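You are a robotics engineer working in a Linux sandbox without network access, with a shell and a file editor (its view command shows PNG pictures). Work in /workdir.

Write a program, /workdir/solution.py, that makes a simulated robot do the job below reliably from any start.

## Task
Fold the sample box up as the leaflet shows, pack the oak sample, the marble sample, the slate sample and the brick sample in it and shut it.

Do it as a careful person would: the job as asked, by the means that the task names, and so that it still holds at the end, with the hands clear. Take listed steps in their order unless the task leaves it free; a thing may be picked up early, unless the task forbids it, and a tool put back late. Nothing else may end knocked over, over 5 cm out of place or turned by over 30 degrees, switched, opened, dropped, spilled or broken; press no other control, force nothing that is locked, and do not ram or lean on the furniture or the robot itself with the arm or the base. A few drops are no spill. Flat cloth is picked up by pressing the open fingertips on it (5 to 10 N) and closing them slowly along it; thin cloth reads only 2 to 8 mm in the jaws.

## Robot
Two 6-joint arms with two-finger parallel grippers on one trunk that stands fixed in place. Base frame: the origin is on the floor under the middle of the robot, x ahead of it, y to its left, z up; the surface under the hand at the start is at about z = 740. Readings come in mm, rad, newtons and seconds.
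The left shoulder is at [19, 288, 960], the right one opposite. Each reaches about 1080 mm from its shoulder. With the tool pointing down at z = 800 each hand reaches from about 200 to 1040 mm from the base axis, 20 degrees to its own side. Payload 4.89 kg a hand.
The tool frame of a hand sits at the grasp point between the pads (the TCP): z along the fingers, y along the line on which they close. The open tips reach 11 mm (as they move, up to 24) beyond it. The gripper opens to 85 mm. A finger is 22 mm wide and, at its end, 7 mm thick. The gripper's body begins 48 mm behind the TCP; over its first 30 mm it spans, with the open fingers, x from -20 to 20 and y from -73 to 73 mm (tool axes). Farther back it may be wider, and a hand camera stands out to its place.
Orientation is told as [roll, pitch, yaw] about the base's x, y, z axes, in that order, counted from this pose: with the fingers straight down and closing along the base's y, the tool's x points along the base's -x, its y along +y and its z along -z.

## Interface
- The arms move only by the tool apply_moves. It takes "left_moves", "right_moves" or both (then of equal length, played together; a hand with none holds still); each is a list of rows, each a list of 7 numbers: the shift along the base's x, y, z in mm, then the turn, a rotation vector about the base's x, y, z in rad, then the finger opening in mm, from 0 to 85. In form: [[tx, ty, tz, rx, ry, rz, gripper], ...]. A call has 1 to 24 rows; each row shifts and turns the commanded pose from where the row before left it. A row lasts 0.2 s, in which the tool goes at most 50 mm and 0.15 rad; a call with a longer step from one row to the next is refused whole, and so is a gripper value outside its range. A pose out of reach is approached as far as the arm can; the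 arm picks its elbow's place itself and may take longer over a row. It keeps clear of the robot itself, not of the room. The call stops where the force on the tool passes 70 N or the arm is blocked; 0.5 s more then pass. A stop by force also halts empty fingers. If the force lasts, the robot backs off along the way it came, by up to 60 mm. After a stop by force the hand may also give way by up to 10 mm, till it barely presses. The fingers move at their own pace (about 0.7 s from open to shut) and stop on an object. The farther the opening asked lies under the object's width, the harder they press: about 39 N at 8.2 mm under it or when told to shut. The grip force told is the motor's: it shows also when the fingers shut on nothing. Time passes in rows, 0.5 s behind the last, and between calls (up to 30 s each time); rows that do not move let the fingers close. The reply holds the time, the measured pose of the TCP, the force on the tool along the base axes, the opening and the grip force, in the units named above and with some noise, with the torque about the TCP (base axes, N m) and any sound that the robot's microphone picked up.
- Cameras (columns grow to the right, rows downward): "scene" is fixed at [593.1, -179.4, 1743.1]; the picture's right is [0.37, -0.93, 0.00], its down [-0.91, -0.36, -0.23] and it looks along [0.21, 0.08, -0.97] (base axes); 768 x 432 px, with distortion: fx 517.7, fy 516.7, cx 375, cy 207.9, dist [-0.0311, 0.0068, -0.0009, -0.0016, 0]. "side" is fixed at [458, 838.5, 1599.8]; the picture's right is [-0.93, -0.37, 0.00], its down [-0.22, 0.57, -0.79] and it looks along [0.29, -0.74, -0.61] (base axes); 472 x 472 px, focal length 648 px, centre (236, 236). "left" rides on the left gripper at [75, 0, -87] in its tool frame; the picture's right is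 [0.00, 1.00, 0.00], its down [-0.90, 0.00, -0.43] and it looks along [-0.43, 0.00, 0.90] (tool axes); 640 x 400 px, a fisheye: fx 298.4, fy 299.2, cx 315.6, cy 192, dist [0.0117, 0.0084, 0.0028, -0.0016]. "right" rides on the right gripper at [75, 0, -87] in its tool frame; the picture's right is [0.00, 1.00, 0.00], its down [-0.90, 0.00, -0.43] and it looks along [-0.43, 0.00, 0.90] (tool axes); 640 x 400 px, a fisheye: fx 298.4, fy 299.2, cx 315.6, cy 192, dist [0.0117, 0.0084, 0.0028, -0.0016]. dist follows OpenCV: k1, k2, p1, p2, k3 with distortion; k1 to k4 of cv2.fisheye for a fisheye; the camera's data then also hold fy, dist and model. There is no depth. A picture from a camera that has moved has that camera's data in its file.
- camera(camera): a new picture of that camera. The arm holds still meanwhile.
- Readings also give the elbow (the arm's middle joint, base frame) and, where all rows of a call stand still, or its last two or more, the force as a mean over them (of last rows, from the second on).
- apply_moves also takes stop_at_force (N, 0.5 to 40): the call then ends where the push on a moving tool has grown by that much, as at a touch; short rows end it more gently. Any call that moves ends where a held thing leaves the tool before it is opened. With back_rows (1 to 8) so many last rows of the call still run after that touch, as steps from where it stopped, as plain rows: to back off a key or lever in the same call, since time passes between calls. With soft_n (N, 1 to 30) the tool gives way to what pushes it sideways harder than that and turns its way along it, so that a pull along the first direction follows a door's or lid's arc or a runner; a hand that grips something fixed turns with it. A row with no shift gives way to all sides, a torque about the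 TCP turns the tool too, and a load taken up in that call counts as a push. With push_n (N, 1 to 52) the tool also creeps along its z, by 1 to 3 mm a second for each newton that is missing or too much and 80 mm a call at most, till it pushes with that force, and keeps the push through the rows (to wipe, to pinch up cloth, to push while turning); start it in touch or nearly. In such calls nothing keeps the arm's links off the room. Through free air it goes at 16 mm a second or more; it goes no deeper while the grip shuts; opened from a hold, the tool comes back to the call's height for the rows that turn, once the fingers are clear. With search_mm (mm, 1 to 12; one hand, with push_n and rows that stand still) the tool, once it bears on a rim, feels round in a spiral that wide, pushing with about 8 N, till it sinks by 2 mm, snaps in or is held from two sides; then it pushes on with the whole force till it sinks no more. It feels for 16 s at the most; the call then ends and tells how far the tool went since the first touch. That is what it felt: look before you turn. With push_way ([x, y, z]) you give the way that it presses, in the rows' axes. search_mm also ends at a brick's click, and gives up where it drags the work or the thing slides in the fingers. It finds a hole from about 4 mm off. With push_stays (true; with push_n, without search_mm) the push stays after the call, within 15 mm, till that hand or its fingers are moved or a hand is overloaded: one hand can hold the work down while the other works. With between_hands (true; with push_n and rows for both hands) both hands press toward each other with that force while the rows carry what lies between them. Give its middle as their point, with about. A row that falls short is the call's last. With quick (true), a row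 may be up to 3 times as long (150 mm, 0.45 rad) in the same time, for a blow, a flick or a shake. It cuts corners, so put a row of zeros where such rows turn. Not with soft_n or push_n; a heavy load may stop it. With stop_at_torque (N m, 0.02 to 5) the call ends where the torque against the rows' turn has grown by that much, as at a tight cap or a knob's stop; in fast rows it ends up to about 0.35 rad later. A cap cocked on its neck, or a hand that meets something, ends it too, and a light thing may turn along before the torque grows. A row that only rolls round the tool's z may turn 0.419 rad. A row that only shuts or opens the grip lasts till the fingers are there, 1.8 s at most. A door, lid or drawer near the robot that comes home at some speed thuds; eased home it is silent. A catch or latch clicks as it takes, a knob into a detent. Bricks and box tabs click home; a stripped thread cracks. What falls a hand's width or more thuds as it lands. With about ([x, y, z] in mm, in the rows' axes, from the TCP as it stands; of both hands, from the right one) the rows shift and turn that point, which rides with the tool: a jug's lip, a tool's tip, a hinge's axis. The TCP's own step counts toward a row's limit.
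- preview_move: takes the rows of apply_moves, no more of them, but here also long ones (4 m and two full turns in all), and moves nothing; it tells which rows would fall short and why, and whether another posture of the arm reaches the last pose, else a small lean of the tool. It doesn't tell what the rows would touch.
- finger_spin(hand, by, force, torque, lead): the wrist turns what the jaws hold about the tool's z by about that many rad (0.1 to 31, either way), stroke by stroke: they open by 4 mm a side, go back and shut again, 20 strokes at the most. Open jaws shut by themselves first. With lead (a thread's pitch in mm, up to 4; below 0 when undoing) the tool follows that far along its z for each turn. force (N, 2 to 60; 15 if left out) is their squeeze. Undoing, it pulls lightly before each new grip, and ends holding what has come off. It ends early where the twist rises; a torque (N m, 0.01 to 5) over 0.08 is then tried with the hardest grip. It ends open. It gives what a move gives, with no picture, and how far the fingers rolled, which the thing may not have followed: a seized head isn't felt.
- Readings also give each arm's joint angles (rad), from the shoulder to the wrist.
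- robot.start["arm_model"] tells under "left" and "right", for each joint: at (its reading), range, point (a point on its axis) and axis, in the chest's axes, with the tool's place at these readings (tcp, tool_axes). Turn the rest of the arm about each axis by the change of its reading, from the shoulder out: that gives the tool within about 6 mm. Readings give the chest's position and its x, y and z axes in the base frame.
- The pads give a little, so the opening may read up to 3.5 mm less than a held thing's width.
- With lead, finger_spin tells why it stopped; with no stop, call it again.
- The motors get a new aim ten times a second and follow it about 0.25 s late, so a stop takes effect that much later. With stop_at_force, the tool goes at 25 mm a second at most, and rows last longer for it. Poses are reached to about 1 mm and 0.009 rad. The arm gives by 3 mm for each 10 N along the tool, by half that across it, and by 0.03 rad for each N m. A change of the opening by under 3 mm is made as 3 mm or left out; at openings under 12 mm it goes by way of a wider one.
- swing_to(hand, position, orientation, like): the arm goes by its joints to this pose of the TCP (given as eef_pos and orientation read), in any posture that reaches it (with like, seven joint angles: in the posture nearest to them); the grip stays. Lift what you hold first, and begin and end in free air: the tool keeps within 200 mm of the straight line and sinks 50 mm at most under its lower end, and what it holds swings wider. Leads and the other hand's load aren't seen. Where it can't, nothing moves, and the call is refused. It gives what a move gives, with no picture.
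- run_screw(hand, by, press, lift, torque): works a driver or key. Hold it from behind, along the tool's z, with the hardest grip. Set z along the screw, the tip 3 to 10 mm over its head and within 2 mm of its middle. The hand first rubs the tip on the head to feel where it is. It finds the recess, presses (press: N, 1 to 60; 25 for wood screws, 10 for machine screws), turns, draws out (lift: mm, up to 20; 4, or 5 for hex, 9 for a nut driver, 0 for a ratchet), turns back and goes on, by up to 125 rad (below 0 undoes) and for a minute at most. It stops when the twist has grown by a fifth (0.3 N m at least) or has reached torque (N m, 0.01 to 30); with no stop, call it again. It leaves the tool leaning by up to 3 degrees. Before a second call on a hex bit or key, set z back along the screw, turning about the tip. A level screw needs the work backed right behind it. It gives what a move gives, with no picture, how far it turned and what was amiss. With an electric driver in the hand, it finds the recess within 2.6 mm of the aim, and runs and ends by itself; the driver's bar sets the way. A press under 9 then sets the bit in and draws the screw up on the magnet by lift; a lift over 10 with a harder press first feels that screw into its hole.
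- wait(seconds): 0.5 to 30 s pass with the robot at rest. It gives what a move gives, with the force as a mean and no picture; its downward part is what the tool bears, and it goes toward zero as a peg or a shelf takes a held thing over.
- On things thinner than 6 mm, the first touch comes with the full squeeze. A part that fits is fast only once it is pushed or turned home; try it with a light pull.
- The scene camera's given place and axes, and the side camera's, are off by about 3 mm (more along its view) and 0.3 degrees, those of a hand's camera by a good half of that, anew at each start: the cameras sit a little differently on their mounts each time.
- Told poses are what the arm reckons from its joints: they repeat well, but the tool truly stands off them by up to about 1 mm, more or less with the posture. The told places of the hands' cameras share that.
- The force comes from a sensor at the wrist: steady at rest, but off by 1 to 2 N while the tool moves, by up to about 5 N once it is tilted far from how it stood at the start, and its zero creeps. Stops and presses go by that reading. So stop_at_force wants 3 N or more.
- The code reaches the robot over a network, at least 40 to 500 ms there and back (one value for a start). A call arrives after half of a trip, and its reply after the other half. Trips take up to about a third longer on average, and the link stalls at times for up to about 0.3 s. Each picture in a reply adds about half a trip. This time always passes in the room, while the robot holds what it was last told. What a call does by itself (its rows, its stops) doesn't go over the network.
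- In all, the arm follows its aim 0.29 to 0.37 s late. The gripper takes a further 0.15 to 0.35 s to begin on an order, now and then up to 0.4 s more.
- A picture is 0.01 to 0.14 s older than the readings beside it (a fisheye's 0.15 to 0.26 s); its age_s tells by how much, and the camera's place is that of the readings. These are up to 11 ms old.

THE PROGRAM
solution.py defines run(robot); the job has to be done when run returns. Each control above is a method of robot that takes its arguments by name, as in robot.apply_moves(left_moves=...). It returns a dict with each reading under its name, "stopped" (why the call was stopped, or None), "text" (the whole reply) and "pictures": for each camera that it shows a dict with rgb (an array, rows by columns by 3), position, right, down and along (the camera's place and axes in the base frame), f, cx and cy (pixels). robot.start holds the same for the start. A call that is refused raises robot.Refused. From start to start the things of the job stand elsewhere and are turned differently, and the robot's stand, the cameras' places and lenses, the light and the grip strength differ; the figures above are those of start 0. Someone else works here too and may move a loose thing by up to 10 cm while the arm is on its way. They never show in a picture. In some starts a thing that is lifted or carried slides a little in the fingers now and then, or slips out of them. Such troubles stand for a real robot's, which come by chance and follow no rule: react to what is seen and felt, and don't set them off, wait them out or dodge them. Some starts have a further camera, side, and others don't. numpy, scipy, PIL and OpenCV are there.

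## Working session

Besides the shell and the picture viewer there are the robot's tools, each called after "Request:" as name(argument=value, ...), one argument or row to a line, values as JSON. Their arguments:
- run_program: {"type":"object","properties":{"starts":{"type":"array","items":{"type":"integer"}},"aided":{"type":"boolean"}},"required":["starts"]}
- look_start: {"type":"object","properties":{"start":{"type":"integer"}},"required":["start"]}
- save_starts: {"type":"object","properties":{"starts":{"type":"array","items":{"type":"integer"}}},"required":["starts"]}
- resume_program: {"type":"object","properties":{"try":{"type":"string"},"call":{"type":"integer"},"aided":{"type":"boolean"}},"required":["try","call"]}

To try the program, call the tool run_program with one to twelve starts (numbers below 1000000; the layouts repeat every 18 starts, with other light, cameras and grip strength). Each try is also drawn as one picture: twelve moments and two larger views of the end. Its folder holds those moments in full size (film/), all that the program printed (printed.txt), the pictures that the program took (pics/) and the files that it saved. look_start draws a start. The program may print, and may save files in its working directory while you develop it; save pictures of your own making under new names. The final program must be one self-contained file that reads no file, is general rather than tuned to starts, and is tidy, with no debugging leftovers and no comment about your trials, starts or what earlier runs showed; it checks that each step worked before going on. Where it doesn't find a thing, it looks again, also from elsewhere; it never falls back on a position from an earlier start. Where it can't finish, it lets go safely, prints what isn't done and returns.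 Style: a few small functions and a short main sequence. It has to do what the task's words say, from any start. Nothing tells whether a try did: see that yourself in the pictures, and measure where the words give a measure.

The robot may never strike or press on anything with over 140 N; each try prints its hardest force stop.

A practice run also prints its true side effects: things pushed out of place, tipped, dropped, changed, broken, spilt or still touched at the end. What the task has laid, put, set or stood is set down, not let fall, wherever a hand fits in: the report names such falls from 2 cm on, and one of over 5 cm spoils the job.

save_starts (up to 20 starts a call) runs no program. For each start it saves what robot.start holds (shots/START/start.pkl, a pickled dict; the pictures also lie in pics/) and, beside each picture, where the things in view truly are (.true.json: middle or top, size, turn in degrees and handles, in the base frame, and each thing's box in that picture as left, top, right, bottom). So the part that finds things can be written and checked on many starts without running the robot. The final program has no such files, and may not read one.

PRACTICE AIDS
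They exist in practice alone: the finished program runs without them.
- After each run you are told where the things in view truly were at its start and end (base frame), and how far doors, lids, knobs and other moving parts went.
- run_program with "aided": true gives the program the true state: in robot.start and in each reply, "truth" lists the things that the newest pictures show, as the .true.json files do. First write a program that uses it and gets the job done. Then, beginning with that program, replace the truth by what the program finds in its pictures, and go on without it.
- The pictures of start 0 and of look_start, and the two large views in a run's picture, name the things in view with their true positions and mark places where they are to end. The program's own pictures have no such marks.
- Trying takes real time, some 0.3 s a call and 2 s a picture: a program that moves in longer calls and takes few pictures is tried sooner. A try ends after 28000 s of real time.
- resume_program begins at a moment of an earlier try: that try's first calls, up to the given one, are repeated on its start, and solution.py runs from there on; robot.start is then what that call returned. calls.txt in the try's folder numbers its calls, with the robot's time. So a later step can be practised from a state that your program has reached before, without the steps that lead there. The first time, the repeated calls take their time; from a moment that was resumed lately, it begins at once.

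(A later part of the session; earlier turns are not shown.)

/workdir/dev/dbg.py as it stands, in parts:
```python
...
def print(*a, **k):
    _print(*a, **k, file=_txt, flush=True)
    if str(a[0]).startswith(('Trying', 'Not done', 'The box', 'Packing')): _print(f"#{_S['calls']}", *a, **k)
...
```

Request:
resume_program(
  try="069_start80106",
  call=162,
)

```text
start 80106: the program ran to its end; ended at 350 s after 0 calls; force stops 0; side effects: sample box is still touched; picture: runs/072_start80106/film.png
truly, at the start (base frame, mm): sample box middle [766.0, -4.0, 741.0], turned 6.0 degrees; oak sample middle [1008.0, 133.0, 753.0], turned -87.0 degrees; sample box inside top [765.0, -3.0, 743.0], turned 6.0 degrees; marble sample middle [1008.0, 54.0, 753.0], turned -94.0 degrees; slate sample middle [1008.0, -25.0, 753.0], turned -92.0 degrees; brick sample middle [1008.0, -104.0, 753.0], turned -85.0 degrees; sample box lid flap middle [732.0, 313.0, 741.0], turned to 0.0 degrees (shut 90.0, open 0.0); sample box lid middle [743.0, 212.0, 741.0], turned to 0.0 degrees (shut 90.0, open 0.0); sample box left lid wing middle [646.0, 204.0, 741.0], turned to 0.0 degrees (shut 90.0, open 0.0); sample box right lid wing middle [839.0, 225.0, 741.0], turned to 0.0 degrees (shut 90.0, open 0.0); sample box left front ear middle [672.0, -127.0, 741.0], turned to 0.0 degrees (shut 90.0, open 0.0); sample box back wall middle [754.0, 106.0, 741.0], turned to -0.0 degrees (shut 90.0, open 0.0); sample box left back ear middle [649.0, 95.0, 741.0], turned to 0.0 degrees (shut 90.0, open 0.0); sample box left side middle [660.0, -15.0, 741.0], turned to 0.0 degrees (shut 90.0, open 0.0); sample box right back ear middle [859.0, 117.0, 741.0],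 turned to 0.0 degrees (shut 90.0, open 0.0); sample box wall top middle [780.0, -138.0, 741.0], turned to 0.0 degrees (shut 90.0, open 0.0)
truly, at the end (base frame, mm): sample box middle [690.0, -77.0, 741.0], turned 0.0 degrees; oak sample middle [1008.0, 133.0, 753.0], turned -87.0 degrees; sample box inside top [690.0, -75.0, 743.0], turned 0.0 degrees; marble sample middle [1008.0, 54.0, 753.0], turned -94.0 degrees; slate sample middle [1008.0, -25.0, 753.0], turned -92.0 degrees; brick sample middle [1008.0, -104.0, 753.0], turned -85.0 degrees; sample box back wall middle [690.0, 34.0, 741.0], turned to 0.0 degrees (shut 90.0, open 0.0); sample box right side middle [777.0, -77.0, 761.0], turned to 89.4 degrees (shut 90.0, open 0.0); sample box right back ear middle [782.0, 33.0, 761.0], turned to -12.8 degrees (shut 90.0, open 0.0); sample box left side middle [603.0, -76.0, 761.0], turned to 89.4 degrees (shut 90.0, open 0.0); sample box left back ear middle [596.0, 33.0, 761.0], turned to -21.2 degrees (shut 90.0, open 0.0); sample box inner wall middle [689.0, -162.0, 761.0], turned to 87.9 degrees (shut 90.0, open 0.0); sample box wall top middle [689.0, -165.0, 780.0], turned to 91.0 degrees (shut 90.0, open 0.0); sample box front wall middle [689.0, -169.0, 761.0], turned to 89.2 degrees (shut 90.0, open 0.0); sample box left front ear middle [627.0, -165.0, 761.0], turned to 89.5 degrees (shut 90.0, open 0.0); sample box lid middle [691.0, 140.0, 741.0], turned to -0.0 degrees (shut 90.0, open 0.0)
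truly, parts that move: sample box lid flap turns from 90 (shut) to 0 (open) degrees: 0 at the start, 0 to 0 on the way, 0 at the end; sample box lid turns from 90 (shut) to 0 (open) degrees: 0 at the start, 0 to 0 on the way, -0 at the end; sample box left lid wing turns from 90 (shut) to 0 (open) degrees: 0 at the start, 0 to 0 on the way, 0 at the end; sample box right lid wing turns from 90 (shut) to 0 (open) degrees: 0 at the start, 0 to 0 on the way, 0 at the end; sample box left front ear turns from 90 (shut) to 0 (open) degrees: 0 at the start, 0 to 90.6 on the way, 89.5 at the end; sample box back wall turns from 90 (shut) to 0 (open) degrees: -0 at the start, -0 to -0 on the way, 0 at the end; sample box left back ear turns from 90 (shut) to 0 (open) degrees: 0 at the start, -21.2 to 0 on the way, -21.2 at the end; sample box left side turns from 90 (shut) to 0 (open) degrees: 0 at the start, 0 to 89.5 on the way, 89.4 at the end
clock: 349.6
left_eef_pos: [699.3, -23.0, 764.5]
left_orientation: [-0.45, -0.009, 0.002]
left_ft_force: [-0.4, 0.5, 31.0]
left_mean force: [-0.72, 0.46, 31.24]
left_still pressing with: 30
left_torque: [-0.06, 0.1, 0.02]
left_opening: 0.0
left_finger_force: 35.1
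left_joint angles: [0.3, 0.867, 0.0, 1.456, 2.475, 1.145, 0.332]
left_elbow: [367.8, 317.0, 1235.2]
right_eef_pos: [781.9, -117.3, 904.7]
right_orientation: [0.002, 0.138, -0.003]
right_ft_force: [0.5, -0.1, -0.2]
right_mean force: [0.51, 0.29, 0.49]
right_torque: [0.03, 0.09, -0.01]
right_opening: 0.0
right_finger_force: 31.2
right_joint angles: [0.215, 0.853, 0.0, 0.927, 1.646, 1.539, 0.216]
right_elbow: [371.9, -345.0, 1239.0]
right joints allow a turn about the tool's z of: [2.793, -3.142]
chest position: [-0.6, 0.0, 960.0]
chest axes: [[1.0, 0.0, 0.0007], [0.0, 1.0, -0.0001], [-0.0007, 0.0001, 1.0]]
```

```bash
cd /workdir && cat > solution.py <<'E'
def run(robot):
    print([l for l in robot.start['text'].splitlines() if any(w in l for w in ('clock', 'heard', 'right_opening', 'right_eef', 'right_ft'))])
E
```

```text
(no output)
```

Request:
resume_program(
  try="069_start80106",
  call=151,
)

```text
start 80106: the program ran to its end; ended at 333 s after 0 calls; force stops 0; side effects: sample box is still touched; sample box front is still touched; sample box inner is still touched; picture: runs/073_start80106/film.png
truly, at the start (base frame, mm): sample box middle [766.0, -4.0, 741.0], turned 6.0 degrees; oak sample middle [1008.0, 133.0, 753.0], turned -87.0 degrees; sample box inside top [765.0, -3.0, 743.0], turned 6.0 degrees; marble sample middle [1008.0, 54.0, 753.0], turned -94.0 degrees; slate sample middle [1008.0, -25.0, 753.0], turned -92.0 degrees; brick sample middle [1008.0, -104.0, 753.0], turned -85.0 degrees; sample box lid flap middle [732.0, 313.0, 741.0], turned to 0.0 degrees (shut 90.0, open 0.0); sample box lid middle [743.0, 212.0, 741.0], turned to 0.0 degrees (shut 90.0, open 0.0); sample box left lid wing middle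 [646.0, 204.0, 741.0], turned to 0.0 degrees (shut 90.0, open 0.0); sample box right lid wing middle [839.0, 225.0, 741.0], turned to 0.0 degrees (shut 90.0, open 0.0); sample box left front ear middle [672.0, -127.0, 741.0], turned to 0.0 degrees (shut 90.0, open 0.0); sample box back wall middle [754.0, 106.0, 741.0], turned to -0.0 degrees (shut 90.0, open 0.0); sample box left back ear middle [649.0, 95.0, 741.0], turned to 0.0 degrees (shut 90.0, open 0.0); sample box left side middle [660.0, -15.0, 741.0], turned to 0.0 degrees (shut 90.0, open 0.0); sample box right back ear middle [859.0, 117.0, 741.0], turned to 0.0 degrees (shut 90.0, open 0.0); sample box wall top middle [780.0, -138.0, 741.0], turned to 0.0 degrees (shut 90.0, open 0.0)
truly, at the end (base frame, mm): sample box middle [690.0, -77.0, 741.0], turned 0.0 degrees; oak sample middle [1008.0, 133.0, 753.0], turned -87.0 degrees; sample box inside top [690.0, -75.0, 743.0], turned 0.0 degrees; marble sample middle [1008.0, 54.0, 753.0], turned -94.0 degrees; slate sample middle [1008.0, -25.0, 753.0], turned -92.0 degrees; brick sample middle [1008.0, -104.0, 753.0], turned -85.0 degrees; sample box inner wall middle [689.0, -162.0, 763.0], turned to 105.9 degrees (shut 90.0, open 0.0); sample box front wall middle [689.0, -169.0, 761.0], turned to 89.7 degrees (shut 90.0, open 0.0); sample box wall top middle [689.0, -165.0, 781.0], turned to 74.5 degrees (shut 90.0, open 0.0); sample box back wall middle [690.0, 34.0, 741.0], turned to 0.0 degrees (shut 90.0, open 0.0); sample box left front ear middle [626.0, -165.0, 762.0], turned to 89.5 degrees (shut 90.0, open 0.0); sample box right side middle [777.0, -77.0, 761.0], turned to 88.0 degrees (shut 90.0, open 0.0); sample box right back ear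 middle [782.0, 33.0, 761.0], turned to -12.8 degrees (shut 90.0, open 0.0); sample box left side middle [603.0, -76.0, 761.0], turned to 88.1 degrees (shut 90.0, open 0.0); sample box left back ear middle [595.0, 33.0, 761.0], turned to -21.2 degrees (shut 90.0, open 0.0); sample box lid middle [691.0, 140.0, 742.0], turned to -0.0 degrees (shut 90.0, open 0.0)
truly, parts that move: sample box lid flap turns from 90 (shut) to 0 (open) degrees: 0 at the start, 0 to 0 on the way, 0 at the end; sample box lid turns from 90 (shut) to 0 (open) degrees: 0 at the start, 0 to 0 on the way, -0 at the end; sample box left lid wing turns from 90 (shut) to 0 (open) degrees: 0 at the start, 0 to 0 on the way, 0 at the end; sample box right lid wing turns from 90 (shut) to 0 (open) degrees: 0 at the start, 0 to 0 on the way, 0 at the end; sample box left front ear turns from 90 (shut) to 0 (open) degrees: 0 at the start, 0 to 90 on the way, 89.5 at the end; sample box back wall turns from 90 (shut) to 0 (open) degrees: -0 at the start, -0 to -0 on the way, 0 at the end; sample box left back ear turns from 90 (shut) to 0 (open) degrees: 0 at the start, -21.2 to 0 on the way, -21.2 at the end; sample box left side turns from 90 (shut) to 0 (open) degrees: 0 at the start, 0 to 89.5 on the way, 88.1 at the end
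['clock: 333.0', 'right_eef_pos: [692.4, -166.2, 767.0]', 'right_ft_force: [-8.1, -3.5, 44.9]', 'right_opening: 9.2']
```

Request:
resume_program(
  try="069_start80106",
  call=160,
)

```text
start 80106: the program ran to its end; ended at 347 s after 0 calls; force stops 0; side effects: sample box is still touched; sample box roll is still touched; picture: runs/074_start80106/film.png
truly, at the start (base frame, mm): sample box middle [766.0, -4.0, 741.0], turned 6.0 degrees; oak sample middle [1008.0, 133.0, 753.0], turned -87.0 degrees; sample box inside top [765.0, -3.0, 743.0], turned 6.0 degrees; marble sample middle [1008.0, 54.0, 753.0], turned -94.0 degrees; slate sample middle [1008.0, -25.0, 753.0], turned -92.0 degrees; brick sample middle [1008.0, -104.0, 753.0], turned -85.0 degrees; sample box lid flap middle [732.0, 313.0, 741.0], turned to 0.0 degrees (shut 90.0, open 0.0); sample box lid middle [743.0, 212.0, 741.0], turned to 0.0 degrees (shut 90.0, open 0.0); sample box left lid wing middle [646.0, 204.0, 741.0], turned to 0.0 degrees (shut 90.0, open 0.0); sample box right lid wing middle [839.0, 225.0, 741.0], turned to 0.0 degrees (shut 90.0, open 0.0); sample box left front ear middle [672.0, -127.0, 741.0], turned to 0.0 degrees (shut 90.0, open 0.0); sample box back wall middle [754.0, 106.0, 741.0], turned to -0.0 degrees (shut 90.0, open 0.0); sample box left back ear middle [649.0, 95.0, 741.0], turned to 0.0 degrees (shut 90.0, open 0.0); sample box left side middle [660.0, -15.0, 741.0], turned to 0.0 degrees (shut 90.0, open 0.0); sample box right back ear middle [859.0, 117.0, 741.0], turned to 0.0 degrees (shut 90.0, open 0.0); sample box wall top middle [780.0, -138.0, 741.0], turned to 0.0 degrees (shut 90.0, open 0.0)
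truly, at the end (base frame, mm): sample box middle [690.0, -77.0, 741.0], turned 0.0 degrees; oak sample middle [1008.0, 133.0, 753.0], turned -87.0 degrees; sample box inside top [690.0, -75.0, 743.0], turned 0.0 degrees; marble sample middle [1008.0, 54.0, 753.0], turned -94.0 degrees; slate sample middle [1008.0, -25.0, 753.0], turned -92.0 degrees; brick sample middle [1008.0, -104.0, 753.0], turned -85.0 degrees; sample box wall top middle [689.0, -164.0, 780.0], turned to 91.7 degrees (shut 90.0, open 0.0); sample box inner wall middle [689.0, -161.0, 761.0], turned to 88.1 degrees (shut 90.0, open 0.0); sample box front wall middle [689.0, -168.0, 761.0], turned to 90.7 degrees (shut 90.0, open 0.0); sample box back wall middle [690.0, 34.0, 741.0], turned to 0.0 degrees (shut 90.0, open 0.0); sample box right front ear middle [752.0, -165.0, 761.0], turned to 90.6 degrees (shut 90.0, open 0.0); sample box left front ear middle [627.0, -164.0, 761.0], turned to 90.6 degrees (shut 90.0, open 0.0); sample box right side middle [777.0, -77.0, 761.0], turned to 89.3 degrees (shut 90.0, open 0.0); sample box right back ear middle [782.0, 33.0, 761.0], turned to -12.8 degrees (shut 90.0, open 0.0); sample box left side middle [603.0, -76.0, 761.0], turned to 89.3 degrees (shut 90.0, open 0.0); sample box left back ear middle [596.0, 33.0, 761.0], turned to -21.2 degrees (shut 90.0, open 0.0)
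truly, parts that move: sample box lid flap turns from 90 (shut) to 0 (open) degrees: 0 at the start, 0 to 0 on the way, 0 at the end; sample box lid turns from 90 (shut) to 0 (open) degrees: 0 at the start, 0 to 0 on the way, 0 at the end; sample box left lid wing turns from 90 (shut) to 0 (open) degrees: 0 at the start, 0 to 0 on the way, 0 at the end; sample box right lid wing turns from 90 (shut) to 0 (open) degrees: 0 at the start, 0 to 0 on the way, 0 at the end; sample box left front ear turns from 90 (shut) to 0 (open) degrees: 0 at the start, 0 to 90.6 on the way, 90.6 at the end; sample box back wall turns from 90 (shut) to 0 (open) degrees: -0 at the start, -0 to -0 on the way, 0 at the end; sample box left back ear turns from 90 (shut) to 0 (open) degrees: 0 at the start, -21.2 to 0 on the way, -21.2 at the end; sample box left side turns from 90 (shut) to 0 (open) degrees: 0 at the start, 0 to 89.3 on the way, 89.3 at the end
['clock: 346.6', 'right_eef_pos: [690.0, -163.9, 805.4]', 'right_ft_force: [-12.0, -1.4, 50.6]', 'right_opening: 0.0']
```

```bash
cd /workdir && cat solution.py | head -5 && cmp dev/final_069.py runs/069_start80106/solution.py && echo "backup matches the tested file"
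```

```text
def run(robot):
    print([l for l in robot.start['text'].splitlines() if any(w in l for w in ('clock', 'heard', 'right_opening', 'right_eef', 'right_ft'))])
backup matches the tested file
```

Request:
resume_program(
  try="069_start80106",
  call=159,
)

```text
start 80106: the program ran to its end; ended at 345 s after 0 calls; force stops 0; side effects: sample box is still touched; sample box roll is still touched; picture: runs/075_start80106/film.png
truly, at the start (base frame, mm): sample box middle [766.0, -4.0, 741.0], turned 6.0 degrees; oak sample middle [1008.0, 133.0, 753.0], turned -87.0 degrees; sample box inside top [765.0, -3.0, 743.0], turned 6.0 degrees; marble sample middle [1008.0, 54.0, 753.0], turned -94.0 degrees; slate sample middle [1008.0, -25.0, 753.0], turned -92.0 degrees; brick sample middle [1008.0, -104.0, 753.0], turned -85.0 degrees; sample box lid flap middle [732.0, 313.0, 741.0], turned to 0.0 degrees (shut 90.0, open 0.0); sample box lid middle [743.0, 212.0, 741.0], turned to 0.0 degrees (shut 90.0, open 0.0); sample box left lid wing middle [646.0, 204.0, 741.0], turned to 0.0 degrees (shut 90.0, open 0.0); sample box right lid wing middle [839.0, 225.0, 741.0], turned to 0.0 degrees (shut 90.0, open 0.0); sample box left front ear middle [672.0, -127.0, 741.0], turned to 0.0 degrees (shut 90.0, open 0.0); sample box back wall middle [754.0, 106.0, 741.0], turned to -0.0 degrees (shut 90.0, open 0.0); sample box left back ear middle [649.0, 95.0, 741.0], turned to 0.0 degrees (shut 90.0, open 0.0); sample box left side middle [660.0, -15.0, 741.0], turned to 0.0 degrees (shut 90.0, open 0.0); sample box right back ear middle [859.0, 117.0, 741.0], turned to 0.0 degrees (shut 90.0, open 0.0); sample box wall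 top middle [780.0, -138.0, 741.0], turned to 0.0 degrees (shut 90.0, open 0.0)
truly, at the end (base frame, mm): sample box middle [690.0, -77.0, 741.0], turned 0.0 degrees; oak sample middle [1008.0, 133.0, 753.0], turned -87.0 degrees; sample box inside top [690.0, -75.0, 743.0], turned 0.0 degrees; marble sample middle [1008.0, 54.0, 753.0], turned -94.0 degrees; slate sample middle [1008.0, -25.0, 753.0], turned -92.0 degrees; brick sample middle [1008.0, -104.0, 753.0], turned -85.0 degrees; sample box wall top middle [689.0, -165.0, 781.0], turned to 80.9 degrees (shut 90.0, open 0.0); sample box inner wall middle [689.0, -162.0, 762.0], turned to 98.0 degrees (shut 90.0, open 0.0); sample box front wall middle [689.0, -169.0, 761.0], turned to 89.4 degrees (shut 90.0, open 0.0); sample box back wall middle [690.0, 34.0, 741.0], turned to 0.0 degrees (shut 90.0, open 0.0); sample box right front ear middle [752.0, -166.0, 762.0], turned to 89.5 degrees (shut 90.0, open 0.0); sample box left front ear middle [626.0, -165.0, 762.0], turned to 89.5 degrees (shut 90.0, open 0.0); sample box right side middle [777.0, -77.0, 761.0], turned to 88.3 degrees (shut 90.0, open 0.0); sample box right back ear middle [782.0, 33.0, 761.0], turned to -12.8 degrees (shut 90.0, open 0.0); sample box left side middle [603.0, -76.0, 761.0], turned to 88.3 degrees (shut 90.0, open 0.0); sample box left back ear middle [595.0, 33.0, 761.0], turned to -21.2 degrees (shut 90.0, open 0.0)
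truly, parts that move: sample box lid flap turns from 90 (shut) to 0 (open) degrees: 0 at the start, 0 to 0 on the way, 0 at the end; sample box lid turns from 90 (shut) to 0 (open) degrees: 0 at the start, 0 to 0 on the way, 0 at the end; sample box left lid wing turns from 90 (shut) to 0 (open) degrees: 0 at the start, 0 to 0 on the way, 0 at the end; sample box right lid wing turns from 90 (shut) to 0 (open) degrees: 0 at the start, 0 to 0 on the way, 0 at the end; sample box left front ear turns from 90 (shut) to 0 (open) degrees: 0 at the start, 0 to 89.5 on the way, 89.5 at the end; sample box back wall turns from 90 (shut) to 0 (open) degrees: -0 at the start, -0 to -0 on the way, 0 at the end; sample box left back ear turns from 90 (shut) to 0 (open) degrees: 0 at the start, -21.2 to 0 on the way, -21.2 at the end; sample box left side turns from 90 (shut) to 0 (open) degrees: 0 at the start, 0 to 88.3 on the way, 88.3 at the end
['clock: 344.8', 'right_eef_pos: [690.0, -165.1, 806.8]', 'right_ft_force: [-1.8, -1.0, 12.2]', 'right_opening: 0.0', 'heard: click, click']
```

```bash
cd /workdir && cp dev/final_069.py solution.py && cmp solution.py runs/069_start80106/solution.py && python3 -m py_compile solution.py && echo restored && wc -l solution.py
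```

```text
restored
1067 solution.py
```

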